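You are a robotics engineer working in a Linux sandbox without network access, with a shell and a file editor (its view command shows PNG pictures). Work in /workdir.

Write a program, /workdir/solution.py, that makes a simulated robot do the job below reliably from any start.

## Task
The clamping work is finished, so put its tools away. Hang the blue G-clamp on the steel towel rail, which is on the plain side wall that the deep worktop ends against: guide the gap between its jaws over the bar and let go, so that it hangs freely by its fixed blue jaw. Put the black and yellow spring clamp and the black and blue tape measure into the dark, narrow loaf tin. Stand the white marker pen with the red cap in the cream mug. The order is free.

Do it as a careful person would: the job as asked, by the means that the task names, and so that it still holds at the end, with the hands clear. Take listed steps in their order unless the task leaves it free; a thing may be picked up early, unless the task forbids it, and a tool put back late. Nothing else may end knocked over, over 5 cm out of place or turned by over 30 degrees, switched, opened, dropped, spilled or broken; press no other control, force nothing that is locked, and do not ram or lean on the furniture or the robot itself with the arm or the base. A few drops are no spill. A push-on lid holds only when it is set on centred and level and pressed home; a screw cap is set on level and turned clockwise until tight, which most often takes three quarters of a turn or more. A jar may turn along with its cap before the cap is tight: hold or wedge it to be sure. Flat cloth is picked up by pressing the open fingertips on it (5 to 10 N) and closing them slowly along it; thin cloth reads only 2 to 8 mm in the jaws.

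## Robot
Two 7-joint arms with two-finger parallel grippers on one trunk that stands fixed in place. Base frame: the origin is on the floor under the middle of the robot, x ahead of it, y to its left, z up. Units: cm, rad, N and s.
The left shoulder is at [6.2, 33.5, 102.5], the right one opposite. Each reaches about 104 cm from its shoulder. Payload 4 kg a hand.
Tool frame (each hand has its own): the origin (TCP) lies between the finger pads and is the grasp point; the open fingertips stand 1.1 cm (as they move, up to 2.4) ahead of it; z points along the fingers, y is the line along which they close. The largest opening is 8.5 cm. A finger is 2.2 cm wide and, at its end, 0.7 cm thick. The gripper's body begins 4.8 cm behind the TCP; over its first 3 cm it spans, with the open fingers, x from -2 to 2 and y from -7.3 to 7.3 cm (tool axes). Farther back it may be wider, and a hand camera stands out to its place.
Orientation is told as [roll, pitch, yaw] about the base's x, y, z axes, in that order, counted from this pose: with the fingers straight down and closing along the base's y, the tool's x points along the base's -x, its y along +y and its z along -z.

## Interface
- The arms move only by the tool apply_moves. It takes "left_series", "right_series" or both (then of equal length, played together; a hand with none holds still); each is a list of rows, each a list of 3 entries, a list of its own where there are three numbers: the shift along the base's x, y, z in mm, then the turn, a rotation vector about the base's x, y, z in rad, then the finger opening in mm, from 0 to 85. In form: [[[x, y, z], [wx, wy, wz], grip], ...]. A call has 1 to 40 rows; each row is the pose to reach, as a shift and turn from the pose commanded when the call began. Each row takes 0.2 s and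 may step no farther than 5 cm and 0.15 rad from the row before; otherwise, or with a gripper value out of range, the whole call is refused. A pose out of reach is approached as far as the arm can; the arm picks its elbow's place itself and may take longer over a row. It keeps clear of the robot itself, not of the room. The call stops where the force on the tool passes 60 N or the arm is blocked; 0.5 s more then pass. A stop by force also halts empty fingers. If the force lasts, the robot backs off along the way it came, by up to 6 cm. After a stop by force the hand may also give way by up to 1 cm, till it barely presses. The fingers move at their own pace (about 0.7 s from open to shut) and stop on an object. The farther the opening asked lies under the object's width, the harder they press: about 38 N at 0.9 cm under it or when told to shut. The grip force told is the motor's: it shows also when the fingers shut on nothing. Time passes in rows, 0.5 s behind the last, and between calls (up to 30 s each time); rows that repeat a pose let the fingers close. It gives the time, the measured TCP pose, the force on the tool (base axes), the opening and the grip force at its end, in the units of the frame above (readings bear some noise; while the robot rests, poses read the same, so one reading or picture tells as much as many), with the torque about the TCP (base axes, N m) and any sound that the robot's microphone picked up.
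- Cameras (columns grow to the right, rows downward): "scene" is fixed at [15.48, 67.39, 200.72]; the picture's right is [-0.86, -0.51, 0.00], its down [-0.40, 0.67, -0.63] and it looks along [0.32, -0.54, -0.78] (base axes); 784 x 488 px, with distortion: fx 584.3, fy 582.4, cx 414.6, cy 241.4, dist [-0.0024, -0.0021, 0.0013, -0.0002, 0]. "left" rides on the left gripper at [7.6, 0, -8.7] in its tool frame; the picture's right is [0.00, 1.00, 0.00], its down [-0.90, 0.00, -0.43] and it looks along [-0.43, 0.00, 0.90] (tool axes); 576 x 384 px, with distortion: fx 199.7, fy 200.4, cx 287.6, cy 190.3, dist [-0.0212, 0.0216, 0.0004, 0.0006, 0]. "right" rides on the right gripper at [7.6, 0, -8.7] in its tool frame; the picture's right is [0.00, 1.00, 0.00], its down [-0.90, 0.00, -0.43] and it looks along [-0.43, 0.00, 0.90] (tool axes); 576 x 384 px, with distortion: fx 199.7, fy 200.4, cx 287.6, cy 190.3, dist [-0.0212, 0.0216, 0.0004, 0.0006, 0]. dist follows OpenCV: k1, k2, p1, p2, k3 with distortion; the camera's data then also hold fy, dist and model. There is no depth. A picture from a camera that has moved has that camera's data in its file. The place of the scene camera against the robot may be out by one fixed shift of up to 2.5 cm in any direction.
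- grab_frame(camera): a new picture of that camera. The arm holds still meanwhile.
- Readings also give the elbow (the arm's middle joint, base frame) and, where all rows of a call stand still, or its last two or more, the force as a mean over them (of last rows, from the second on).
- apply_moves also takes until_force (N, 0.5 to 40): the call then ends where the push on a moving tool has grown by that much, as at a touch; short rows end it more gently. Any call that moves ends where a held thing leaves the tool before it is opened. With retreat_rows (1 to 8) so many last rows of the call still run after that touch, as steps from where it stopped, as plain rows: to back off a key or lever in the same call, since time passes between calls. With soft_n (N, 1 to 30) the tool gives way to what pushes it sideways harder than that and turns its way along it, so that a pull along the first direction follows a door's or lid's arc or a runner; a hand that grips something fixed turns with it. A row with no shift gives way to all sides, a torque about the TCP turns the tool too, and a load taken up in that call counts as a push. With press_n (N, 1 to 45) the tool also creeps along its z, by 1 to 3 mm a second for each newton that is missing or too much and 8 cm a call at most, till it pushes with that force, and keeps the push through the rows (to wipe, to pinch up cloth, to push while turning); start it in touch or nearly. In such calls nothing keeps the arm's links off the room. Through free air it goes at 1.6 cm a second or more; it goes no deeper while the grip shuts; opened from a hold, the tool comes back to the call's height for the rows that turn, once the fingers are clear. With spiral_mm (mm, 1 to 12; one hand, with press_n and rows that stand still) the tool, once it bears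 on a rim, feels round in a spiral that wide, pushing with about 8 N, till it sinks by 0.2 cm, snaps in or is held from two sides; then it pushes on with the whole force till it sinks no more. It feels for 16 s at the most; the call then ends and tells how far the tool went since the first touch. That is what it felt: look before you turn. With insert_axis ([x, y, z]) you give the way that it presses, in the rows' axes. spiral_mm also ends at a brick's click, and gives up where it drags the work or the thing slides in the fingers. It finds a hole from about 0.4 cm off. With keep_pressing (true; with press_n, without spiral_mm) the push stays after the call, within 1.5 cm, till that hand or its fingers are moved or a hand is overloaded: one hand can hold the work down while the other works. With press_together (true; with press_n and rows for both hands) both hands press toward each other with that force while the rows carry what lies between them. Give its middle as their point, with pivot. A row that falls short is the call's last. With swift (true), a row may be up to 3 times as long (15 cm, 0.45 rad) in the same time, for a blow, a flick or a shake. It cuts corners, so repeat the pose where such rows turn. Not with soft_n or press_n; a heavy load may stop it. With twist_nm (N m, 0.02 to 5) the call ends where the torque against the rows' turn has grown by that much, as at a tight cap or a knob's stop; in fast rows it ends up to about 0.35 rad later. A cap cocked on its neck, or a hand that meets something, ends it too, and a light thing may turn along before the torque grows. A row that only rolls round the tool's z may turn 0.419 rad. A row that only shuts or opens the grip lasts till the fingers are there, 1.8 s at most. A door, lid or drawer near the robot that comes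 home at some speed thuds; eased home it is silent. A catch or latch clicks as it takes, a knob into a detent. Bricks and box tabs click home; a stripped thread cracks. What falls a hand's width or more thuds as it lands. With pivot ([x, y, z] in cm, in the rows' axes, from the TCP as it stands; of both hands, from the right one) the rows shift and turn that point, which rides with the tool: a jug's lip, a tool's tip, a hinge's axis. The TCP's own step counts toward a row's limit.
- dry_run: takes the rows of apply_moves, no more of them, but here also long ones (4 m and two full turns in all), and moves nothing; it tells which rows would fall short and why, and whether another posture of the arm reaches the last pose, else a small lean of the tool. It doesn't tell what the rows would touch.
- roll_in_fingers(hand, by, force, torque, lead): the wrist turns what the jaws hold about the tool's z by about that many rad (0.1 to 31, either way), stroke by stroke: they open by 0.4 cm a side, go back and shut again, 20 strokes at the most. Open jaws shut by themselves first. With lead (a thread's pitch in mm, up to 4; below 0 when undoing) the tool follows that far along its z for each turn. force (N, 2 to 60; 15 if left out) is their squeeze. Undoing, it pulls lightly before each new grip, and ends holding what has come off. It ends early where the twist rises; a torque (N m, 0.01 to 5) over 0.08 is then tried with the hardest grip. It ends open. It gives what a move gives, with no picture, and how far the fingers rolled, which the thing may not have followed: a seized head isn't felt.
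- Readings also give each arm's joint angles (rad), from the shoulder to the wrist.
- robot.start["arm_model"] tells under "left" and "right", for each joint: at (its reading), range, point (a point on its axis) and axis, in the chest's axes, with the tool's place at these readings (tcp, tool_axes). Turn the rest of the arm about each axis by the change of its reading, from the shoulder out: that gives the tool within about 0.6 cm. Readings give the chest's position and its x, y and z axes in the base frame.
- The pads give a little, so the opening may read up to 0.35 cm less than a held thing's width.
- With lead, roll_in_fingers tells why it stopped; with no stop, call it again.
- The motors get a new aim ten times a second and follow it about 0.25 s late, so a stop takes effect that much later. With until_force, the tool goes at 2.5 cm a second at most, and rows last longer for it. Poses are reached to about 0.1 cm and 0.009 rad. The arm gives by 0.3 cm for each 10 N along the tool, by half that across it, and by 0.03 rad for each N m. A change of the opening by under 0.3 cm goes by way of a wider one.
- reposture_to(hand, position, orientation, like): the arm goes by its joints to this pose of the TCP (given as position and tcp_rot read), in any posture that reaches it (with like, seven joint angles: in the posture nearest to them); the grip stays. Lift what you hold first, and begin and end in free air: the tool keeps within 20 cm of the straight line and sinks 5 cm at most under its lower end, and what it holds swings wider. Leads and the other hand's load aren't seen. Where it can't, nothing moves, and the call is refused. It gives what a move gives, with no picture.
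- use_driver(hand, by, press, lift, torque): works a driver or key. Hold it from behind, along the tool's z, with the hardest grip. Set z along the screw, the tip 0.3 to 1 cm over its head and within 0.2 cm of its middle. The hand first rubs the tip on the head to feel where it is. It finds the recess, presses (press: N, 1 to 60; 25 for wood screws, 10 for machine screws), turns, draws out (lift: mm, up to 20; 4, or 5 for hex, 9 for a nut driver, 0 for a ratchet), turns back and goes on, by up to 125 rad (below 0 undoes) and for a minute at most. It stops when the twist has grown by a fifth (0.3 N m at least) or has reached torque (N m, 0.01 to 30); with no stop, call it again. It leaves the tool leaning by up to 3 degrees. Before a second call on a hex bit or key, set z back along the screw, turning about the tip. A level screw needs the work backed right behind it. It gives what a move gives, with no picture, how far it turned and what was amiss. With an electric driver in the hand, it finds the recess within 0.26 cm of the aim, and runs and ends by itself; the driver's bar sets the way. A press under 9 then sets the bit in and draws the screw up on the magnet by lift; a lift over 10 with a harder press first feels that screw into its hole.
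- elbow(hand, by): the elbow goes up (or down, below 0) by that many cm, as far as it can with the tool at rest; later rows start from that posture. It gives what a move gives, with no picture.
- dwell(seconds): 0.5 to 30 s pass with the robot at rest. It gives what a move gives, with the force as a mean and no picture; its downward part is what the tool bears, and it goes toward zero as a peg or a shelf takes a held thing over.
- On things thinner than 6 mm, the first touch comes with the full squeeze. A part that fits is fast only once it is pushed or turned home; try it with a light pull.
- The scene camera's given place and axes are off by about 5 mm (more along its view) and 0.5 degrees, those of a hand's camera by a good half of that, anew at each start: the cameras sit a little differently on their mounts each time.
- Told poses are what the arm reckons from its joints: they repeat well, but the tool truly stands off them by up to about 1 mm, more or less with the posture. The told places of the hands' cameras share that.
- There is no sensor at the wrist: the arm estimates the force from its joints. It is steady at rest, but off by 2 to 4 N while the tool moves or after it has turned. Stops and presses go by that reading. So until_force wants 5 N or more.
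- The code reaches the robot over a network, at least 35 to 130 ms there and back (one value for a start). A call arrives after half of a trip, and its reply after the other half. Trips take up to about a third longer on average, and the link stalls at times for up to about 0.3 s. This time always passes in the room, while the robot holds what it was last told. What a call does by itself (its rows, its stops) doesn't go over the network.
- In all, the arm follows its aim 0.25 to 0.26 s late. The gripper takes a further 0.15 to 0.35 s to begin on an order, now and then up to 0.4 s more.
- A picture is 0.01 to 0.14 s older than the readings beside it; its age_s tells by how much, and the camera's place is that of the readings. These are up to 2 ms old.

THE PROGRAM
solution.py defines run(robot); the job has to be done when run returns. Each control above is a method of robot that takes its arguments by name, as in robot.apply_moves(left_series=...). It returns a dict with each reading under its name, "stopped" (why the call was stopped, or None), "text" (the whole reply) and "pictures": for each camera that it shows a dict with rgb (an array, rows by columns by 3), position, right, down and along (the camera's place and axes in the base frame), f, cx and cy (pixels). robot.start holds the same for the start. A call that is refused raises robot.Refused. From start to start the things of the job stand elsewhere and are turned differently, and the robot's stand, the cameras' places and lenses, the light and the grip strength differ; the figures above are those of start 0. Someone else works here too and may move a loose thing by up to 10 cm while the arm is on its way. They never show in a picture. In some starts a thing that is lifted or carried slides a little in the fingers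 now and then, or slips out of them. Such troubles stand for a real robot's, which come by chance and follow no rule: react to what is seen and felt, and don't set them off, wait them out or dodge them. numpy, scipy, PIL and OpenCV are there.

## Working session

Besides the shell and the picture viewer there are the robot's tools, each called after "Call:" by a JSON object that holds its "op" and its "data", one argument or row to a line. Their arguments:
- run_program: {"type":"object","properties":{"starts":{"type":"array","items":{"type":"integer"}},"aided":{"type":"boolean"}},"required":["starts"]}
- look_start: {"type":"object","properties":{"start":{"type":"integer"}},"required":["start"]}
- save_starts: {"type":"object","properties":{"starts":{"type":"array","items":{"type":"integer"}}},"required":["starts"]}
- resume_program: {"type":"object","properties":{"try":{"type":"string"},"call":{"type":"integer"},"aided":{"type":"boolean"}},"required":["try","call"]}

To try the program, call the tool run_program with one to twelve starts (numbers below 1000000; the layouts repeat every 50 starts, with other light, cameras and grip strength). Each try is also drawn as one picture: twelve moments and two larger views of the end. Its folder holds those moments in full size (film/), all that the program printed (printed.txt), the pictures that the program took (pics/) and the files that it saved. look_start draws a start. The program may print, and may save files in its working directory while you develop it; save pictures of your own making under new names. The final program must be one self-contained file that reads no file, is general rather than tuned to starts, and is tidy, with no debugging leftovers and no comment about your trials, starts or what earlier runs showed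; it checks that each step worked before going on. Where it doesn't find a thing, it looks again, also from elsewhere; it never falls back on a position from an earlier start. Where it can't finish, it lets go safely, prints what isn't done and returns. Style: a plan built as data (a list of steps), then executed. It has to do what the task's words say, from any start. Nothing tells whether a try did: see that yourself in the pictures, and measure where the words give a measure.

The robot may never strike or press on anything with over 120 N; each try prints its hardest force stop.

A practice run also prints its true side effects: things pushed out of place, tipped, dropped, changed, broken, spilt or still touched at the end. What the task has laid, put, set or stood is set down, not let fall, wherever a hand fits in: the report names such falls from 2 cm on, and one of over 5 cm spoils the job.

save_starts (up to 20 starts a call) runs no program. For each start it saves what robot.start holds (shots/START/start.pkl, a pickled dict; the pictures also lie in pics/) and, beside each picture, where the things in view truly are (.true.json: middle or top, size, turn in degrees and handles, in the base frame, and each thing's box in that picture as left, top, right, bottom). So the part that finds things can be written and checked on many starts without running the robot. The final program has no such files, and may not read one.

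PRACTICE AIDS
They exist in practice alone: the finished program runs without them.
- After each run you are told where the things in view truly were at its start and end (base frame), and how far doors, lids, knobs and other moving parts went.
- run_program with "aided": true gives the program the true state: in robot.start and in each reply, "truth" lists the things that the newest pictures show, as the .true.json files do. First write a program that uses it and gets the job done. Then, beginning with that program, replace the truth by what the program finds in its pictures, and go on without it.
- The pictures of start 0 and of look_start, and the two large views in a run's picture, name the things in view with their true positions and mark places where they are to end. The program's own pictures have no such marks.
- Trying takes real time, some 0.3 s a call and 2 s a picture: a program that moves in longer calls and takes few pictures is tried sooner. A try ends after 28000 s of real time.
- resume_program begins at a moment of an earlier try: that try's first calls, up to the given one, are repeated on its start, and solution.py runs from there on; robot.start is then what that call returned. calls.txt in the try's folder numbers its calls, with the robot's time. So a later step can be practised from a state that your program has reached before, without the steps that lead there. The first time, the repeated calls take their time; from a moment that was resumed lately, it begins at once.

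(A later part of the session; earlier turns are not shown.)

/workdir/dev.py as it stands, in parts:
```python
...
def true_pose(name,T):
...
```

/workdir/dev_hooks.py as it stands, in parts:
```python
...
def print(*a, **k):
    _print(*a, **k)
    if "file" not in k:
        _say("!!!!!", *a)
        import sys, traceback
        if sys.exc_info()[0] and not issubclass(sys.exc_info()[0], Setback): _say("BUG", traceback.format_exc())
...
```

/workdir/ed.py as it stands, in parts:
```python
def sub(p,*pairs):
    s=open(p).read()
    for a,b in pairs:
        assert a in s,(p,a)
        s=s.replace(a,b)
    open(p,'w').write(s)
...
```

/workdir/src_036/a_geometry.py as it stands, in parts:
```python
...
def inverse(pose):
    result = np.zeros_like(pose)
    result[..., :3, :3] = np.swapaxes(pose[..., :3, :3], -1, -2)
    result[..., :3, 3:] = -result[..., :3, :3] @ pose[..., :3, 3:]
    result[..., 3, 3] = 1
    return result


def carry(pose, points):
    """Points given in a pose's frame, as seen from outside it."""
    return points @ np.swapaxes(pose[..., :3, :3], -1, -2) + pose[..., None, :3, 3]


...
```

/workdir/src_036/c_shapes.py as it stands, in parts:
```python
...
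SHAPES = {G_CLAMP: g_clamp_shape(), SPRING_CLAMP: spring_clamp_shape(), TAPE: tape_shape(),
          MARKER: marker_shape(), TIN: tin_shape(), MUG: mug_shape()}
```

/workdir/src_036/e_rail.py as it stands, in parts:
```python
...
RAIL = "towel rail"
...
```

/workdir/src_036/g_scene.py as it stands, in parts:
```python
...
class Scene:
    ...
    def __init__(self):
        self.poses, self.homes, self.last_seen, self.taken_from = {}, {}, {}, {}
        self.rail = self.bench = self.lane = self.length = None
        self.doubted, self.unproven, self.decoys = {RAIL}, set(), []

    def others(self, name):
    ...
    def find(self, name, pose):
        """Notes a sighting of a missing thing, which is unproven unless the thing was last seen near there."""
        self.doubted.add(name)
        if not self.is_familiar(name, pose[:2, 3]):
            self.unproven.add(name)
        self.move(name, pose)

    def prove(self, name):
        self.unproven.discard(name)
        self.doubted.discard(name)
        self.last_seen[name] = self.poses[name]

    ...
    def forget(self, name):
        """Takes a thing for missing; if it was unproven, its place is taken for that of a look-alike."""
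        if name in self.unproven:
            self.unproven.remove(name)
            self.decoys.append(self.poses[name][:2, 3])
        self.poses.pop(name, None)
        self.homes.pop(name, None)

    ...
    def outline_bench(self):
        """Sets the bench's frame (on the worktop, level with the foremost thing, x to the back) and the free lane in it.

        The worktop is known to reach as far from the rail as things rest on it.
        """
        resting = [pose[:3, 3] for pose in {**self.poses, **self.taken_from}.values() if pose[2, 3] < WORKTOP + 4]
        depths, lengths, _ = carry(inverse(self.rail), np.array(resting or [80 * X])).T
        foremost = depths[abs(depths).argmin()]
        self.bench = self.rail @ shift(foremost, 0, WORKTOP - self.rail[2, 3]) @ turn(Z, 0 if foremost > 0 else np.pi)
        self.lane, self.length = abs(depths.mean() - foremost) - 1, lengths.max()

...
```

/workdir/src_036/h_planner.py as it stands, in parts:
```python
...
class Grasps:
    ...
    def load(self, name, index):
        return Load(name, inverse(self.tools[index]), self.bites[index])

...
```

View /workdir/runs/036_start217/film.png

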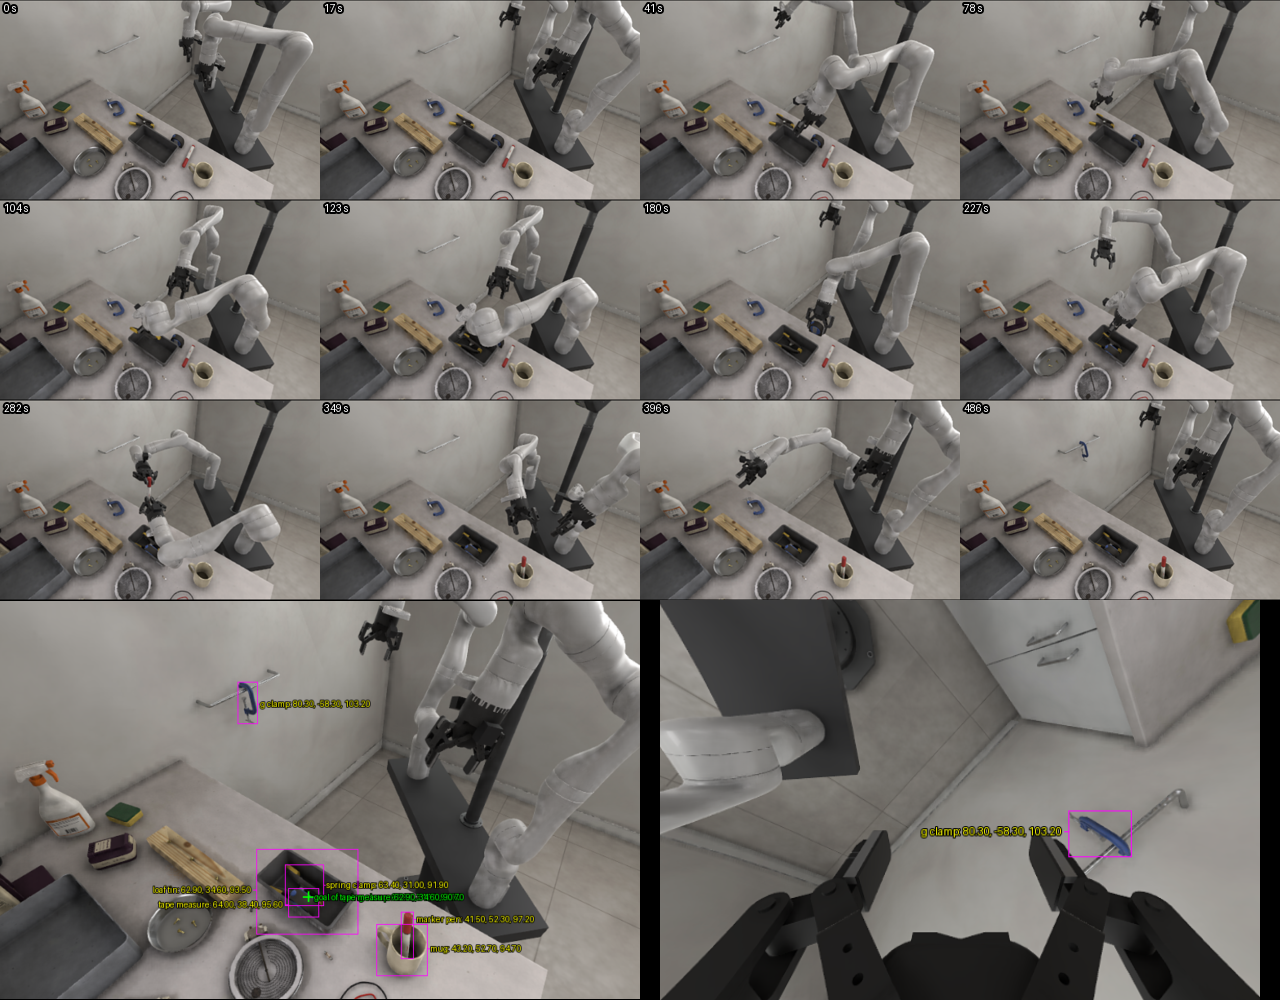

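```bash
cd /workdir && awk '$1+0>=48 && $1+0<=122' runs/036_start239/trace.txt | grep "spot.*tin\|look #\|scan" | cut -c1-200 | head -60; python ov.py 036_start239 0 5 6 8 9 23
```

```text
  48.0  15 look #4r [ 54. -30. 136.]
  54.9  15 look #5l [ 46.  21. 124.]
  54.9  15    spot #5l loaf tin (29.3 19.0 90.0 y145) m0.75 v1.00 o0.31 d27.23
  54.9  15    scan #5l G-(73.5 24.4 91.0 y-10) mu(33.2 76.7 90.0 y-35) sp(46.8 43.3 91.2 y-39) ta(38.3 52.8 93.3 y43) lo(47.0 20.5 90.0 y18) ma(25.4 69.2 90.9 y-57)
  54.9  16    spot #5l loaf tin (29.3 19.0 90.0 y145) m0.75 v1.00 o0.31 d27.23
  61.1  17 look #6r [ 16.   0. 119.]
  61.1  17 look #7s [100.  48. 201.]
  61.1  19    scan #7s G-(73.5 24.4 91.0 y-10) mu(33.2 76.7 90.0 y-35) sp(46.8 43.3 91.2 y-39) ta(38.3 52.8 93.3 y43) ma(25.4 69.2 90.9 y-57) lo(47.1 20.4 90.0 y18)
  65.5  19 look #8l [ 47.  20. 127.]
  65.5  20    spot #8l loaf tin (30.0 18.7 90.0 y143) m0.74 v0.97 o0.30 d27.11
  65.5  20    scan #8l G-(73.5 24.4 91.0 y-10) mu(33.2 76.7 90.0 y-35) sp(46.8 43.3 91.2 y-39) ta(38.3 52.8 93.3 y43) ma(25.4 69.2 90.9 y-57) lo(47.1 20.4 90.0 y18)
  65.5  21    spot #8l loaf tin (30.0 18.7 90.0 y143) m0.74 v0.97 o0.30 d27.11
  70.8  22 look #9r [ 17.   2. 116.]
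  70.8  22 look #10s [100.  48. 201.]
  70.8  23    scan #10s G-(75.3 24.7 91.0 y-10) mu(33.2 76.7 90.0 y-35) sp(48.5 43.7 91.2 y-38) ta(38.3 52.8 93.3 y43) ma(25.4 69.2 90.9 y-57) lo(46.8 20.6 90.0 y12)
  75.1  24 look #11l [ 47.  20. 126.]
  75.1  24    spot #11l loaf tin (29.8 18.7 90.0 y145) m0.75 v1.00 o0.31 d25.90
  75.1  24    scan #11l G-(75.3 24.7 91.0 y-10) mu(33.2 76.7 90.0 y-35) sp(48.5 43.7 91.2 y-38) ta(38.3 52.8 93.3 y43) ma(25.4 69.2 90.9 y-57) lo(46.8 20.6 90.0 y12)
  75.1  25    spot #11l loaf tin (29.8 18.7 90.0 y145) m0.75 v1.00 o0.31 d25.90
  82.6  30 look #12r [ 16.   1. 117.]
  82.6  30 look #13s [100.  48. 201.]
  82.6  32    scan #13s G-(75.3 24.7 91.0 y-10) mu(33.2 76.7 90.0 y-35) sp(48.5 43.7 91.2 y-38) ta(38.3 52.8 93.3 y43) ma(25.4 69.2 90.9 y-57) lo(47.1 20.4 90.0 y16)
  87.6  33 look #14l [ 46.  22. 124.]
  87.6  33    spot #14l loaf tin (28.7 19.8 90.0 y150) m0.69 v0.94 o0.26 d25.91
  87.6  33    scan #14l G-(75.3 24.7 91.0 y-10) mu(33.2 76.7 90.0 y-35) sp(48.5 43.7 91.2 y-38) ta(38.3 52.8 93.3 y43) ma(25.4 69.2 90.9 y-57) lo(47.1 20.4 90.0 y16)
  87.6  34    spot #14l loaf tin (28.7 19.8 90.0 y150) m0.69 v0.94 o0.26 d25.91
  92.3  36 look #15r [ 17.  -0. 117.]
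  92.3  36 look #16s [100.  48. 201.]
  92.3  37    scan #16s G-(75.3 24.7 91.0 y-10) mu(33.2 76.7 90.0 y-35) sp(48.5 43.7 91.2 y-38) ta(38.3 52.8 93.3 y43) ma(25.4 69.2 90.9 y-57) lo(47.1 20.8 90.0 y11)
  96.7  38 look #17l [ 47.  21. 127.]
  96.7  38    spot #17l loaf tin (29.4 15.0 90.0 y-171) m0.62 v1.00 o0.28 d19.13
  96.7  38    scan #17l G-(75.3 24.7 91.0 y-10) mu(33.2 76.7 90.0 y-35) sp(48.5 43.7 91.2 y-38) ta(38.3 52.8 93.3 y43) ma(25.4 69.2 90.9 y-57) lo(47.1 20.8 90.0 y11)
  96.7  39    spot #17l loaf tin (29.4 15.0 90.0 y-171) m0.62 v1.00 o0.28 d19.13
 101.1  39 look #18r [ 34.  -8. 117.]
 101.1  39 look #19s [100.  48. 201.]
 101.1  41    scan #19s G-(75.4 24.7 91.0 y-10) mu(33.2 76.7 90.0 y-35) sp(48.7 43.5 91.2 y-37) ta(38.3 52.8 93.3 y43) ma(25.4 69.2 90.9 y-57) lo(46.9 20.6 90.0 y13)
 104.1  41 look #20l [ 47.  18. 125.]
 104.1  41    spot #20l loaf tin (29.4 15.9 90.0 y155) m0.59 v0.98 o0.25 d25.26
 104.1  41    scan #20l G-(75.4 24.7 91.0 y-10) mu(33.2 76.7 90.0 y-35) sp(48.7 43.5 91.2 y-37) ta(38.3 52.8 93.3 y43) ma(25.4 69.2 90.9 y-57) lo(46.9 20.6 90.0 y13)
 104.1  43    spot #20l loaf tin (29.4 15.9 90.0 y155) m0.59 v0.98 o0.25 d25.26
 109.8  43 look #21r [ 20.  -3. 115.]
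 109.8  43 look #22s [100.  48. 201.]
 109.8  44    scan #22s G-(75.4 24.7 91.0 y-10) mu(33.2 76.7 90.0 y-35) sp(48.6 43.6 91.2 y-37) ta(38.3 52.8 93.3 y43) ma(25.4 69.2 90.9 y-57) lo(51.0 59.4 90.0 y135)
 115.5  45 look #23l [ 51.  58. 125.]
 115.5  45    spot #23l loaf tin (52.4 59.6 90.0 y134) m0.82 v0.99 o0.48 d1.59
 115.5  45    scan #23l G-(75.4 24.7 91.0 y-10) mu(33.2 76.7 90.0 y-35) sp(48.6 43.6 91.2 y-37) ta(38.3 52.8 93.3 y43) ma(25.4 69.2 90.9 y-57) lo(51.0 59.4 90.0 y135)
 115.5  46    spot #23l loaf tin (52.4 59.6 90.0 y134) m0.82 v0.99 o0.48 d1.59
 121.7  46 look #24l [ 36.  76. 126.]
 121.7  47    scan #24l G-(75.4 24.7 91.0 y-10) mu(33.2 76.7 90.0 y-35) sp(48.3 43.6 91.2 y-38) ta(39.9 53.0 93.3 y44) ma(25.4 69.2 90.9 y-57) lo(52.4 59.6 90.0 y134)
 121.7  48    spot #24l loaf tin (52.0 59.4 90.0 y133) m0.85 v0.61 o0.34 d0.82
```

View /workdir/view/o.png

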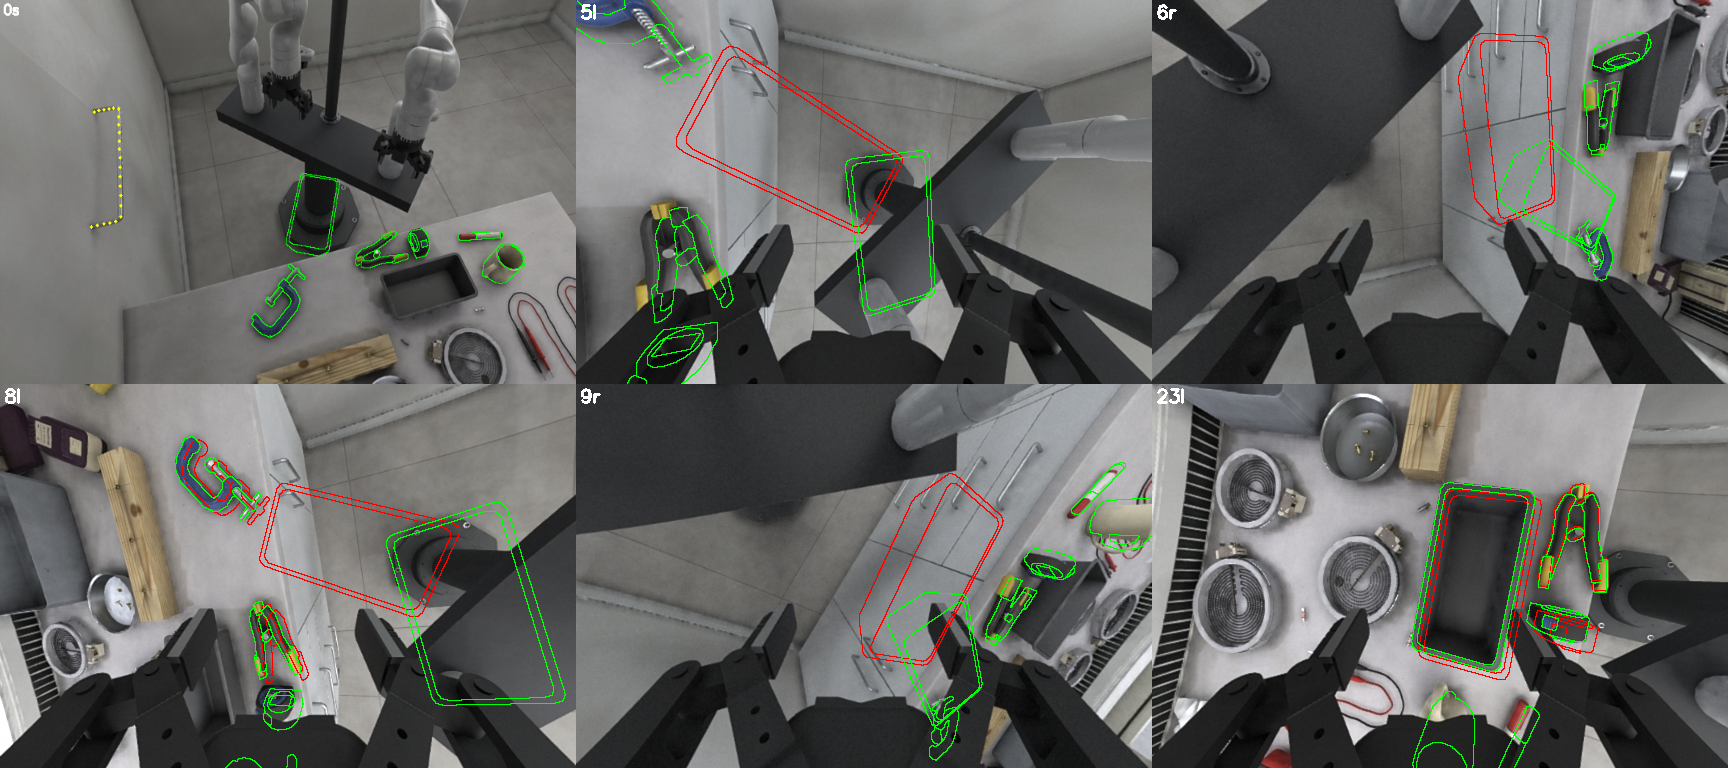

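```bash
cd /workdir && grep -n "unproven" src/*.py dev_hooks.py | cut -c1-170; python - <<'E'
from ed import *
sub('src/g_scene.py',
("""        self.doubted, self.unproven, self.decoys = {RAIL}, set(), []
""","""        self.doubted, self.unproven, self.decoys = {RAIL}, {}, []
"""),
("""            self.unproven.add(name)
""","""            self.unproven[name] = pose
"""),
("""        self.unproven.discard(name)
""","""        self.unproven.pop(name, None)
"""),
("""        \"\"\"Takes a thing for missing; if it was unproven, its place is taken for that of a look-alike.\"\"\"
        if name in self.unproven:
            self.unproven.remove(name)
            self.decoys.append(self.poses[name][:2, 3])
""","""        \"\"\"Takes a thing for missing; if it was unproven, its first and last place are taken for those of look-alikes.\"\"\"
        if name in self.unproven:
            self.decoys += [self.unproven.pop(name)[:2, 3], self.poses[name][:2, 3]]
"""),
("""        depths, lengths, _ = carry(inverse(self.rail), np.array(resting or [80 * X])).T
""","""        places = carry(inverse(self.rail), np.array(resting or [80 * X]))
        depths, lengths, _ = places[abs(places[:, 0] - np.sort(places[:, 0])[len(places) // 2]) < 19].T
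"""))
E
cat > t_a.py <<'E'
from lib import *
for s in range(40):
    d,T=load(s); R=true_pose('towel rail',T); P=[true_pose(n,T) for n in SHAPES]; D=carry(inverse(R),np.array([p[:3,3] for p in P if p is not None]))
    m=np.sort(D[:,0])[len(D)//2]; print(s,(D[:,0].min()-m).round(),(D[:,0].max()-m).round(),D[:,0].min().round(),D[:,1].max().round(),end=' | ')
E
python t_a.py
```

```text
src/g_scene.py:29:    A doubted thing needs a new look before it is relied on; an unproven one may yet turn out to be something else.
src/g_scene.py:35:        self.doubted, self.unproven, self.decoys = {RAIL}, set(), []
src/g_scene.py:49:        if name not in self.unproven:
src/g_scene.py:53:        """Notes a sighting of a missing thing, which is unproven unless the thing was last seen near there."""
src/g_scene.py:56:            self.unproven.add(name)
src/g_scene.py:60:        self.unproven.discard(name)
src/g_scene.py:72:        """Takes a thing for missing; if it was unproven, its place is taken for that of a look-alike."""
src/g_scene.py:73:        if name in self.unproven:
src/g_scene.py:74:            self.unproven.remove(name)
src/i_eyes.py:32:        if name in self.scene.taken_from and name not in self.scene.unproven:
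src/i_eyes.py:66:                if name not in self.scene.unproven or sighting.likeness > UNMISTAKABLE:
src/j_job.py:156:        """Whether what a picture shows from above is the thing; if that is unproven, a look from the side decides."""
src/j_job.py:157:        if name in self.scene.unproven:
0 -7.0 8.0 39.0 106.0 | 1 -11.0 5.0 38.0 100.0 | 2 -1.0 13.0 41.0 114.0 | 3 -3.0 12.0 39.0 114.0 | 4 -8.0 7.0 40.0 107.0 | 5 -13.0 3.0 38.0 117.0 | 6 -7.0 7.0 39.0 110.0 | 7 -4.0 9.0 41.0 100.0 | 8 -10.0 6.0 39.0 117.0 | 9 -6.0 9.0 39.0 112.0 | 10 -9.0 6.0 39.0 116.0 | 11 -13.0 4.0 37.0 116.0 | 12 -9.0 6.0 41.0 115.0 | 13 -10.0 5.0 39.0 117.0 | 14 -7.0 6.0 41.0 111.0 | 15 -2.0 13.0 39.0 103.0 | 16 -6.0 9.0 39.0 115.0 | 17 -3.0 7.0 43.0 106.0 | 18 -8.0 5.0 40.0 117.0 | 19 -7.0 6.0 41.0 121.0 | 20 -9.0 7.0 39.0 113.0 | 21 -8.0 6.0 41.0 113.0 | 22 -8.0 8.0 39.0 115.0 | 23 -8.0 6.0 40.0 120.0 | 24 -9.0 6.0 40.0 113.0 | 25 -4.0 8.0 42.0 106.0 | 26 -3.0 11.0 40.0 114.0 | 27 -8.0 11.0 37.0 116.0 | 28 -9.0 8.0 37.0 100.0 | 29 -8.0 6.0 39.0 115.0 | 30 -6.0 9.0 38.0 111.0 | 31 -9.0 8.0 37.0 114.0 | 32 -8.0 8.0 38.0 117.0 | 33 -13.0 5.0 36.0 108.0 | 34 -10.0 4.0 40.0 118.0 | 35 -5.0 8.0 41.0 113.0 | 36 -4.0 10.0 40.0 105.0 | 37 -7.0 7.0 40.0 116.0 | 38 -7.0 9.0 38.0 121.0 | 39 -6.0 9.0 40.0 103.0 | 
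```

```bash
cd /workdir && sed -i 's/\[len(places) \/\/ 2\]) < 19\]/[len(places) \/\/ 2]) < 17]/' src/g_scene.py && cat src/a_geometry.py src/f_rig.py
```

```text
"""Puts the clamping tools away: G-clamp on the towel rail, spring clamp and
tape measure in the loaf tin, marker pen in the mug.

Lengths are in cm, angles in rad. A pose is a 4 x 4 matrix in the base frame.
"""
from dataclasses import dataclass, field, replace
from itertools import islice

import cv2
import numpy as np
from scipy.optimize import minimize
from scipy.sparse.csgraph import dijkstra
from scipy.spatial.distance import cdist
from scipy.spatial.transform import Rotation

HANDS = ("left", "right")
WORKTOP = 90.0
X, Y, Z = np.eye(3)
FINGERS_DOWN = np.diag([-1.0, 1.0, -1.0, 1.0])


class Setback(Exception):
    """A step did not work out; the message says what was seen or felt."""


class Refusal(Setback):
    """The robot would not make a move."""


class Blocked(Setback):
    """An arm could not get where it was to go."""


class DeadEnd(Setback):
    """Trying the same again at once would not help."""


def other(hand):
    return HANDS[1 - HANDS.index(hand)]


# ---------------------------------------------------------------- geometry

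def unit(v):
    v = np.asarray(v, float)
    return v / (np.linalg.norm(v, axis=-1, keepdims=True) + 1e-12)


def wrap(angle):
    return (angle + np.pi) % (2 * np.pi) - np.pi


def ramp(value, low, high):
    return np.clip((value - low) / (high - low), 0, 1)


def shift(*offset):
    """Translation by (x, y, z), or by each vector of an array."""
    offset = np.asarray(offset[0] if len(offset) == 1 else offset, float)
    pose = np.tile(np.eye(4), offset.shape[:-1] + (1, 1))
    pose[..., :3, 3] = offset
    return pose


def turn(axis, angle):
    """Rotation about a unit axis by an angle, or by each angle of an array."""
    cross = np.zeros((4, 4))
    cross[:3, :3] = np.cross(np.eye(3), axis)
    angle = np.asarray(angle, float)[..., None, None]
    return np.eye(4) + np.sin(angle) * cross + (1 - np.cos(angle)) * (cross @ cross)


def spin(vectors):
    """Rotation by each rotation vector of an array."""
    pose = shift(np.zeros_like(vectors))
    pose[:, :3, :3] = Rotation.from_rotvec(vectors).as_matrix()
    return pose


def about(points, vectors):
    """Rotation about each point of an array by its rotation vector."""
    return shift(points) @ spin(vectors) @ shift(-points)


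def flat(x, y, yaw, z=WORKTOP):
    return shift(x, y, z) @ turn(Z, yaw)


def facing(place, direction, side=X):
    """Pose at a place whose z points along a direction and whose x is nearest to side."""
    forward = unit(direction)
    across = unit(np.cross(forward, side))
    pose = shift(place)
    pose[..., :3, :3] = np.stack([np.cross(across, forward), across, forward], axis=-1)
    return pose


def inverse(pose):
    result = np.zeros_like(pose)
    result[..., :3, :3] = np.swapaxes(pose[..., :3, :3], -1, -2)
    result[..., :3, 3:] = -result[..., :3, :3] @ pose[..., :3, 3:]
    result[..., 3, 3] = 1
    return result


def carry(pose, points):
    """Points given in a pose's frame, as seen from outside it."""
    return points @ np.swapaxes(pose[..., :3, :3], -1, -2) + pose[..., None, :3, 3]


def yaw_of(pose):
    return np.arctan2(pose[1, 0], pose[0, 0])


def twist(start, end):
    """Shift and rotation vector that lead from one pose to another."""
    rotation = end[..., :3, :3] @ np.swapaxes(start[..., :3, :3], -1, -2)
    vector = Rotation.from_matrix(rotation.reshape(-1, 3, 3)).as_rotvec()
    return end[..., :3, 3] - start[..., :3, 3], vector.reshape(rotation.shape[:-1])


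def apart(a, b):
    """Distance and angle between two poses."""
    offset, vector = twist(a, b)
    return np.linalg.norm(offset, axis=-1), np.linalg.norm(vector, axis=-1)


def between(start, end, step, angle_step):
    """Evenly spaced poses after start, up to and including end."""
    offset, vector = twist(start, end)
    count = int(max(1, np.ceil(np.linalg.norm(offset) / step), np.ceil(np.linalg.norm(vector) / angle_step)))
    share = np.arange(1, count + 1)[:, None] / count
    return shift(share * offset) @ about(start[:3, 3], share * vector) @ start


def combinations(*choices):
    """One array per list of choices, together covering every combination."""
    return [grid.ravel() for grid in np.meshgrid(*choices, indexing="ij")]


def beads(points, radius, spacing):
    """Balls (x, y, z, radius) strung along a polyline."""
    points = np.asarray(points, float)
    run = np.r_[0, np.cumsum(np.linalg.norm(np.diff(points, axis=0), axis=1))]
    places = np.linspace(0, run[-1], int(np.ceil(run[-1] / spacing)) + 1)
    columns = [np.interp(places, run, column) for column in points.T]
    return np.stack(columns + [np.full(len(places), radius)], axis=1)


@dataclass
class Box:
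    """A solid box, or a cylinder along its x if it is round."""
    pose: np.ndarray
    half: tuple
    round: bool = False

    def distance(self, points):
        x, y, z = np.moveaxis(abs((points - self.pose[:3, 3]) @ self.pose[:3, :3]), -1, 0)
        if self.round:
            y, z = np.sqrt(y * y + z * z), -99.0
        x, y, z = x - self.half[0], y - self.half[1], z - self.half[2]
        outside = np.sqrt(np.maximum(x, 0) ** 2 + np.maximum(y, 0) ** 2 + np.maximum(z, 0) ** 2)
        return outside + np.minimum(np.maximum(np.maximum(x, y), z), 0)

    def at(self, pose):
        return Box(pose @ self.pose, self.half, self.round)


@dataclass
class Cluster:
    """A solid made of balls (x, y, z, radius)."""
    balls: np.ndarray

    def distance(self, points):
        return (cdist(points.reshape(-1, 3), self.balls[:, :3]) - self.balls[:, 3]).min(axis=1).reshape(points.shape[:-1])


def carry_balls(pose, balls):
    return np.c_[carry(pose, balls[:, :3]), balls[:, 3]]


def gap(centres, radii, solids, care=6.0):
    """Least distance of each set of balls from the solids, as far as it is under care."""
    sets = centres.reshape((-1,) + centres.shape[-2:])
    middles = sets.mean(axis=1)
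    spans = (np.linalg.norm(sets - middles[:, None], axis=-1) + radii).max(axis=1)
    least = np.full(len(sets), care)
    for solid in solids:
        near = solid.distance(middles) - spans < least
        if near.any():
            least[near] = np.minimum(least[near], (solid.distance(sets[near]) - radii).min(axis=-1))
    return least.reshape(centres.shape[:-2])


def clearance(poses, balls, solids, care=6.0):
    """Least distance from the solids of balls that ride on each pose."""
    return gap(carry(poses, balls[:, :3]), balls[:, 3], solids, care)


def hidden(eyes, points, balls):
    """For each eye and each of its points, whether a ball lies in the line of sight."""
    lines = points - eyes[:, None]
    lengths, rays = np.linalg.norm(lines, axis=-1), unit(lines)
    blocked = np.zeros(lengths.shape, bool)
    for *centre, radius in balls:
        offsets = (centre - eyes)[:, None]
        along, distance = (rays * offsets).sum(axis=-1), np.linalg.norm(offsets, axis=-1)
        blocked |= (distance > radius + 2) & (along > 0) & (along < lengths) & (distance ** 2 - along ** 2 < radius ** 2)
    return blocked


# ------------------------------------------------------ working the robot

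@dataclass
class Load:
    """A thing in a hand, its pose in the tool's frame, and how far the fingertips reach past where they pinch it."""
    name: str
    pose: np.ndarray
    bite: float


class Dropped(Setback):
    def __init__(self, name, pose):
        super().__init__(f"the {name} left the fingers")
        self.name, self.pose = name, pose


class Rig:
    """The robot's controls and readings, in poses and centimetres."""

    def __init__(self, robot):
        self.robot, self.readings = robot, dict(robot.start)
        chest = np.array(robot.start["chest position"], float)
        self.arms = {hand: Arm(robot.start["arm_model"][hand], chest) for hand in HANDS}
        self.grips = {hand: WIDE_OPEN for hand in HANDS}
        self.loads = {}
        self.scene_shift = np.zeros(3)

    def tool(self, hand):
        pose = shift(self.readings[f"{hand}_position"])
        pose[:3, :3] = Rotation.from_euler("xyz", self.readings[f"{hand}_tcp_rot"]).as_matrix()
        return pose @ FINGERS_DOWN

    def joints(self, hand):
        return np.array(self.readings[f"{hand}_joint angles"], float)

    def opening(self, hand):
        return float(np.clip(self.readings[f"{hand}_gripper_width"], 0, WIDE_OPEN))

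    def force(self, hand):
        return np.array(self.readings[f"{hand}_ft_force"], float)

    def held(self, hand):
        return self.tool(hand) @ self.loads[hand].pose

    def weight(self, hand):
        return SHAPES[self.loads[hand].name].weight if hand in self.loads else 0.0

    def burden(self, hand):
        """Balls around a hand and what it holds, in the tool's frame."""
        load = self.loads.get(hand)
        held = [carry_balls(load.pose, SHAPES[load.name].balls)] if load else []
        return np.vstack([hand_balls(self.opening(hand))] + held)

    def cluster(self, hand):
        """The room that an arm takes up, with its hand and load."""
        return Cluster(np.vstack([self.arms[hand].balls(self.joints(hand)), carry_balls(self.tool(hand), self.burden(hand))]))

    def look(self, camera, masking_loads=False):
        """A new picture, in which the robot, and if wished what it holds, is marked as blocking the view."""
        data = dict(self.robot.grab_frame(camera=camera)["pictures"][camera])
        if camera == "scene":
            data["position"] = data["position"] + self.scene_shift
        balls = [self.arms[hand].balls(self.joints(hand)) for hand in HANDS]
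        balls += [carry_balls(self.tool(hand), hand_outline(self.opening(hand))) for hand in HANDS]
        if masking_loads:
            balls += [carry_balls(self.held(hand), SHAPES[load.name].balls + [0, 0, 0, 0.7]) for hand, load in self.loads.items()]
        return Picture(data, np.vstack(balls))

    def _call(self, control, **arguments):
        """Uses a control and tells whether it was stopped; notices a load that is gone."""
        try:
            reply = getattr(self.robot, control)(**arguments)
        except self.robot.Refused as refusal:
            raise Refusal(f"the robot refused a move ({refusal})") from refusal
        self.readings.update(reply)
        if reply["stopped"] and self.loads:
            self.readings.update(self.robot.dwell(seconds=0.8))
        for hand, load in list(self.loads.items()):
            if self.opening(hand) < 0.6:
                pose = self.held(hand)
                del self.loads[hand]
                self.set_grip(hand, 2.0)
                raise Dropped(load.name, pose)
        return bool(reply["stopped"])

    def set_grip(self, hand, opening):
        if opening != self.grips[hand]:
            self.grips[hand] = opening
            self._call("apply_moves", **{f"{hand}_series": [[[0, 0, 0], [0, 0, 0], 10 * opening]] * 2})

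    def slide(self, hand, poses, step=2.0, touch=None):
        """Moves in straight lines through the poses and tells whether a touch of so many newtons ended it."""
        start = self.tool(hand)
        way = np.concatenate([between(a, b, step, 0.08) for a, b in zip([start, *poses], poses)])
        offsets, vectors = twist(start, way)
        rows = [[(10 * offset).tolist(), vector.tolist(), 10 * self.grips[hand]] for offset, vector in zip(offsets, vectors)]
        stopped = self._call("apply_moves", **{f"{hand}_series": rows}, **({"until_force": touch} if touch else {}))
        if not (stopped and touch):
            self._expect(hand, poses[-1])
        return stopped

    def swing(self, hand, postures, end):
        """Goes by the joints through the postures, in pieces short enough to keep to the checked way."""
        arm, way = self.arms[hand], []
        for a, b in zip(postures, postures[1:]):
            distance = apart(*arm.chain(np.array([a, b]))[2])[0]
            way += list(np.linspace(a, b, 2 + int(max(abs(b - a).max() / 1.0, distance / 30)))[1:])
        while way:
            origin, posture = self.tool(hand), self.joints(hand)
            pose = arm.chain(way[0])[2] if way[1:] else end
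            try:
                if self._reposture(hand, pose, way[0]):
                    self._reposture(hand, origin, posture)
                    raise Setback(f"the {hand} arm was stopped on its way and went back")
            except Refusal:
                if abs(way[0] - posture).max() > 0.15:
                    way.insert(0, (posture + way[0]) / 2)
                    continue
                self.slide(hand, [pose])
            self._expect(hand, pose)
            del way[0]

    def _reposture(self, hand, pose, posture):
        m = pose @ FINGERS_DOWN
        angles = [np.arctan2(m[2, 1], m[2, 2]), np.arctan2(-m[2, 0], np.hypot(m[0, 0], m[1, 0])), yaw_of(m)]
        return self._call("reposture_to", hand=hand, position=pose[:3, 3].tolist(),
                          orientation=[float(angle) for angle in angles], like=posture.tolist())

    def _expect(self, hand, pose):
        """Makes sure that a hand is at a pose, giving it a moment to settle."""
        for _ in range(3):
            distance, angle = apart(self.tool(hand), pose)
            if distance < 1.2 and angle < 0.1:
                return
            self._call("dwell", seconds=0.8)
        raise Blocked(f"the {hand} hand ended {distance:.1f} cm and {angle:.2f} rad off its aim")
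```

```bash
cd /workdir && sed -n 1,16p src/b_robot.py; sed -n 52,113p src/b_robot.py; sed -n 137,180p src/b_robot.py; cat src/e_rail.py; ./build.sh; python - <<'E'
import re,ast,collections
s=open('solution.py').read(); t=ast.parse(s)
names=collections.Counter(re.findall(r'[A-Za-z_][A-Za-z_0-9]*',s))
for n in ast.walk(t):
    if isinstance(n,(ast.FunctionDef,ast.ClassDef)) and names[n.name]<2: print('unused',n.name)
    if isinstance(n,ast.Name) and isinstance(n.ctx,ast.Store) and names[n.id]<2: print('unused var',n.id)
    if isinstance(n,ast.alias) and names[n.asname or n.name]<2: print('unused import',n.name)
    if isinstance(n,ast.Attribute) and isinstance(n.ctx,ast.Store) and names[n.attr]<2: print('unused attr',n.attr)
print(collections.Counter(min(len(l)//10*10,200) for l in s.split('\n') if len(l)>119))
E
python -m pyflakes solution.py 2>&1 | head
```

```text
# ------------------------------------------------------- the robot's shape

CAMERA_IN_TOOL = np.array([[0, -0.903, -0.43, 7.6], [1, 0, 0, 0], [0, -0.43, 0.903, -8.7], [0, 0, 0, 1]])
HAND_BODY = np.array([
    [0, 1.2, -6.6, 1.9], [0, -1.2, -6.6, 1.9], [0, 1.9, -8.6, 2.3], [0, -1.9, -8.6, 2.3],
    [0, 0, -12.3, 4.3], [0, 0, -16, 4.0], [0, 0, -20, 4.0], [0, 0, -24.5, 4.4],
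    [8.1, 0, -10, 2.5], [-4.3, 0, -10.3, 2.8],
    [6, -3.3, -15.3, 2.4], [6, 0, -15.3, 2.4], [6, 3.3, -15.3, 2.4]])
TRUNK = [Box(shift(4.5, 0, 71), (13, 47, 3)), Box(shift(-4, 0, 112), (3, 3, 40)), Box(shift(-3, 0, 155), (7, 13, 9))]
WIDE_OPEN = 8.5


def fingertip(opening):
    """How far the fingertips stand ahead of the TCP; the linkage swings them forward as it shuts."""
class Arm:
    """Kinematics of one arm; every method works on whole arrays of postures or poses."""

    SWIVELS = np.radians(np.arange(-90, 91, 15))
    LINKS = [(1, 3, 0.2, 6.0), (1, 3, 0.4, 5.5), (1, 3, 0.6, 5.5), (1, 3, 0.8, 6.0), (1, 3, 1.0, 7.0),
             (3, 5, 0.25, 6.0), (3, 5, 0.5, 5.0), (3, 5, 0.75, 5.0), (3, 5, 1.0, 6.0)]
    RADII = np.array([link[3] for link in LINKS])
    # The arm's own weight as it bears on elbow, wrist and TCP, and the moment that the shoulder holds with ease.
    WEIGHTS = np.array([19.4, 19.0, 10.3])
    STRENGTH = 3300.0

    def __init__(self, model, chest):
        self.points = np.array(model["point"] + [model["tcp"]], float)
        self.axes = unit(model["axis"])
        self.low, self.high = np.array(model["range"]).T
        tool = np.array(model["tool_axes"]).T
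        for i, angle in enumerate(model["at"]):
            back = turn(self.axes[i], -angle)[:3, :3]
            self.points[i + 1:] = (self.points[i + 1:] - self.points[i]) @ back.T + self.points[i]
            self.axes[i + 1:] = self.axes[i + 1:] @ back.T
            tool = back @ tool
        self.points += chest
        self.tool = Rotation.from_matrix(tool).as_matrix()
        self.shoulder = np.r_[self.points[0, :2], self.points[1, 2]]
        self.upper, self.fore, self.hand = np.diff(self.points[[1, 3, 5, 7], 2])
        self.sense = np.sign(self.axes.sum(axis=1))

    def chain(self, q):
        """Joint places, joint axes and tool pose."""
        rotation = np.broadcast_to(np.eye(3), q.shape[:-1] + (3, 3))
        places, axes = [np.broadcast_to(self.points[0], q.shape[:-1] + (3,))], []
        for i in range(7):
            axes.append(rotation @ self.axes[i])
            rotation = rotation @ turn(self.axes[i], q[..., i])[..., :3, :3]
            places.append(places[-1] + rotation @ (self.points[i + 1] - self.points[i]))
        pose = shift(places[-1])
        pose[..., :3, :3] = rotation @ self.tool
        return np.stack(places, axis=-2), np.stack(axes, axis=-2), pose

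    def links(self, places):
        """Centres of the balls that cover the arm from shoulder to wrist."""
        return np.stack([(1 - share) * places[..., a, :] + share * places[..., b, :]
                         for a, b, share, _ in self.LINKS], axis=-2)

    def balls(self, q):
        """Balls that fill the arm from its mount to its wrist."""
        places = self.chain(q)[0]
        return beads([places[1] - 28 * Z, places[1], places[3], places[5]], 5.6, 5.0)

    def own_gap(self, places, poses, balls):
        """Least distance of balls that ride on the tool from this arm's own upper arm."""
        offsets = carry(poses, balls[:, :3]) - places[..., 1:2, :]
        direction = unit(places[..., 3:4, :] - places[..., 1:2, :])
        along = (offsets * direction).sum(axis=-1, keepdims=True).clip(0, self.upper)
        return (np.linalg.norm(offsets - along * direction, axis=-1) - balls[:, 3]).min(axis=-1) - 6.0

    def overload(self, places, axes, weight):
        """Cost of a posture in which the shoulder may sag with a weight in the hand."""
        levers = np.cross(places[..., [3, 5, 7], :] - places[..., 1:2, :], Z)
        moment = abs((((self.WEIGHTS + weight * Z) @ levers) * axes[..., 1, :]).sum(axis=-1))
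        return (np.maximum(moment - self.STRENGTH, 0) / 100) ** 2

    def margin(self, q):
        """Least angle left to a joint's end."""
        return np.minimum(q - self.low, self.high - q).min(axis=-1)

    def postures(self, poses):
        """Approximate postures for each pose: every elbow swivel, shoulder flip and wrist flip."""
        poses = poses[:, None]
        line = self.wrists(poses) - self.shoulder
        span = np.linalg.norm(line, axis=-1, keepdims=True)
        line = line / span
        rise = np.arccos(np.clip((self.upper ** 2 + span ** 2 - self.fore ** 2) / (2 * self.upper * span), -1, 1))
        bend = np.arccos(np.clip((span ** 2 - self.upper ** 2 - self.fore ** 2) / (2 * self.upper * self.fore), -1, 1))
        side = unit(np.cross(line, Z))
        out = np.cos(self.SWIVELS)[:, None] * np.cross(side, line) + np.sin(self.SWIVELS)[:, None] * side
        upper, hinge = np.cos(rise) * line + np.sin(rise) * out, np.cross(out, line)
        shoulder = np.stack([np.cross(hinge, upper), hinge, upper], axis=-1)
        forearm = shoulder @ turn(Y, bend[..., 0])[..., :3, :3]
        wrist = np.swapaxes(forearm, -1, -2) @ poses[..., :3, :3] @ self.tool.T
        bend = np.broadcast_to(bend, upper.shape[:-1] + (1,))
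        branches = [np.concatenate([self._euler(shoulder, a), bend, self._euler(wrist, b)], axis=-1)
                    for a in (1, -1) for b in (1, -1)]
        return wrap(np.concatenate(branches, axis=1) * self.sense)

    @staticmethod
    def _euler(m, sign):
        return np.stack([np.arctan2(sign * m[..., 1, 2], sign * m[..., 0, 2]),
                         sign * np.arccos(np.clip(m[..., 2, 2], -1, 1)),
                         np.arctan2(sign * m[..., 2, 1], -sign * m[..., 2, 0])], axis=-1)

    def follow(self, q, poses, rounds=4):
        """The postures nearest to q that reach the poses, and whether they do."""
        for _ in range(rounds):
            places, axes, pose = self.chain(q)
            offset, vector = twist(pose, poses)
            jacobian = np.concatenate([np.cross(axes, places[..., 7:, :] - places[..., :7, :]) / 30, axes], axis=-1)
            error = np.concatenate([offset / 30, vector], axis=-1)[..., None]
            normal = np.swapaxes(jacobian, -1, -2) @ jacobian + 1e-3 * np.eye(6)
            q = q + np.clip((jacobian @ np.linalg.solve(normal, error))[..., 0], -0.4, 0.4)
        distance, angle = apart(self.chain(q)[2], poses)
        return q, (distance < 0.25) & (angle < 0.02)


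# ------------------------------------------------------------ the towel rail
# Its frame lies in the middle of the bar: x along it, y away from the wall, z up.

RAIL = "towel rail"
RAIL_HALF, RAIL_DEPTH, RAIL_RADIUS = 20.0, 8.5, 0.75
RAIL_HEIGHTS = WORKTOP + np.arange(16, 24.1, 2.0)
RAIL_LINE = np.array([(x, 0, 0) for x in np.linspace(-19, 19, 13)]
                     + [(x, -y, 0) for x in (-RAIL_HALF, RAIL_HALF) for y in (1.5, 3, 4.5, 6, 7.5)])
RAIL_FLANKS = np.array([(x, y, z) for x in np.linspace(-13, 13, 5) for y, z in ((3, -3), (-3, 3))]
                       + [(x, y, 0) for x in (-27, 27) for y in (0, -3, -6)])


class RailView:
    """A picture's fine edges, to find a thin bar before a plain wall."""

    def __init__(self, picture):
        self.picture = picture
        smooth = cv2.GaussianBlur(picture.light, (0, 0), 0.8)
        slopes = [cv2.Sobel(smooth, cv2.CV_32F, dx, 1 - dx) / 8 for dx in (0, 1)]
        edges = np.hypot(*[slope - cv2.GaussianBlur(slope, (0, 0), 4) for slope in slopes])
        self.free = cv2.erode((picture.cover > 900).astype(np.float32), np.ones((9, 9)))
        grain = np.percentile(edges[self.free > 0], 35)
        self.edges = np.tanh(np.maximum(edges - 1.5 * grain, 0) / 0.02).astype(np.float32)

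    def blurred(self, width):
        return np.dstack([cv2.GaussianBlur(self.edges, (0, 0), width) * self.free, self.free])

    def support(self, layers, poses):
        """For each pose of the rail: edges along it less edges beside it."""
        line, flanks = (self.picture.sample(layers, carry(poses, points)) for points in (RAIL_LINE, RAIL_FLANKS))
        beside = flanks[..., 0].sum(axis=1) / (flanks[..., 1].sum(axis=1) + 0.1)
        return (np.sqrt(line[..., 0]) - np.sqrt(beside)[:, None] * line[..., 1]).mean(axis=1)

    def candidates(self):
        """Poses of the rail that would explain one of the picture's straight edges."""
        light = self.picture.light - cv2.GaussianBlur(self.picture.light, (0, 0), 8)
        segments = cv2.createLineSegmentDetector().detect(np.clip(128 + 500 * light, 0, 255).astype(np.uint8))[0]
        segments = np.zeros((0, 2, 2)) if segments is None else segments.reshape(-1, 2, 2)
        column, row = segments.mean(axis=1).astype(int).T
        segments = segments[(self.free[row, column] > 0) & (np.linalg.norm(segments[:, 0] - segments[:, 1], axis=1) > 15)]
        index, height, slide = combinations(np.arange(len(segments)), RAIL_HEIGHTS, np.arange(-16, 17, 1.6))
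        rays, eye = self.picture.rays(segments)[index], self.picture.eye
        travel = (height[:, None] - eye[2]) / rays[..., 2]
        ends = eye + rays * travel[..., None]
        length, along = np.linalg.norm(ends[:, 1] - ends[:, 0], axis=1), unit(ends[:, 1] - ends[:, 0])
        middle = ends.mean(axis=1) + slide[:, None] * along
        along *= -np.sign((np.cross(Z, along) * middle).sum(axis=1, keepdims=True))
        fits = (travel.min(axis=1) > 15) & (length > 6) & (length / 2 + abs(slide) < RAIL_HALF + 3)
        return shift(middle[fits]) @ turn(Z, np.arctan2(along[fits, 1], along[fits, 0]))


def find_rail(views, free_points):
    """The rail's pose and its support in each view; its wall must leave the free points in the room."""
    poses = np.concatenate([view.candidates() for view in views])
    poses = poses[(np.linalg.norm(poses[:, :2, 3], axis=1) < 135)
                  & (carry(inverse(poses), free_points)[..., 1].min(axis=1) > 0)]
    if not len(poses):
        return None, [0.0]
    rough = [view.blurred(3.0) for view in views]
    scores = np.concatenate([sum(view.support(layers, batch) for view, layers in zip(views, rough))
                             for batch in np.array_split(poses, len(poses) // 20000 + 1)])
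    results = []
    for _ in range(4):
        pose = poses[scores.argmax()]
        scores[np.linalg.norm(poses[:, :3, 3] - pose[:3, 3], axis=1) < 6] = -9
        results.append(fit_rail(views, pose))
    return max(results, key=lambda result: sum(result[1]))


def fit_rail(views, pose):
    """The nearby pose that lies best amid the edges, and its support in each view."""
    layers = [view.blurred(4.0) for view in views]

    def score(pose):
        edges = [view.picture.sample(each, carry(pose[None], RAIL_LINE))[..., 0].mean() for view, each in zip(views, layers)]
        return sum(edges) - abs(pose[2, 3] - np.clip(pose[2, 3], RAIL_HEIGHTS[0], RAIL_HEIGHTS[-1]))

    pose = polish(score, pose, pose, [0, 1, 2, 5], step=1.2, lever=RAIL_HALF)
    return pose, [float(view.support(view.blurred(2.2), pose[None])[0]) for view in views]
2492 solution.py
unused __post_init__
unused force
Counter({120: 72, 130: 18, 140: 4, 150: 1})
python3.13: No module named pyflakes
```

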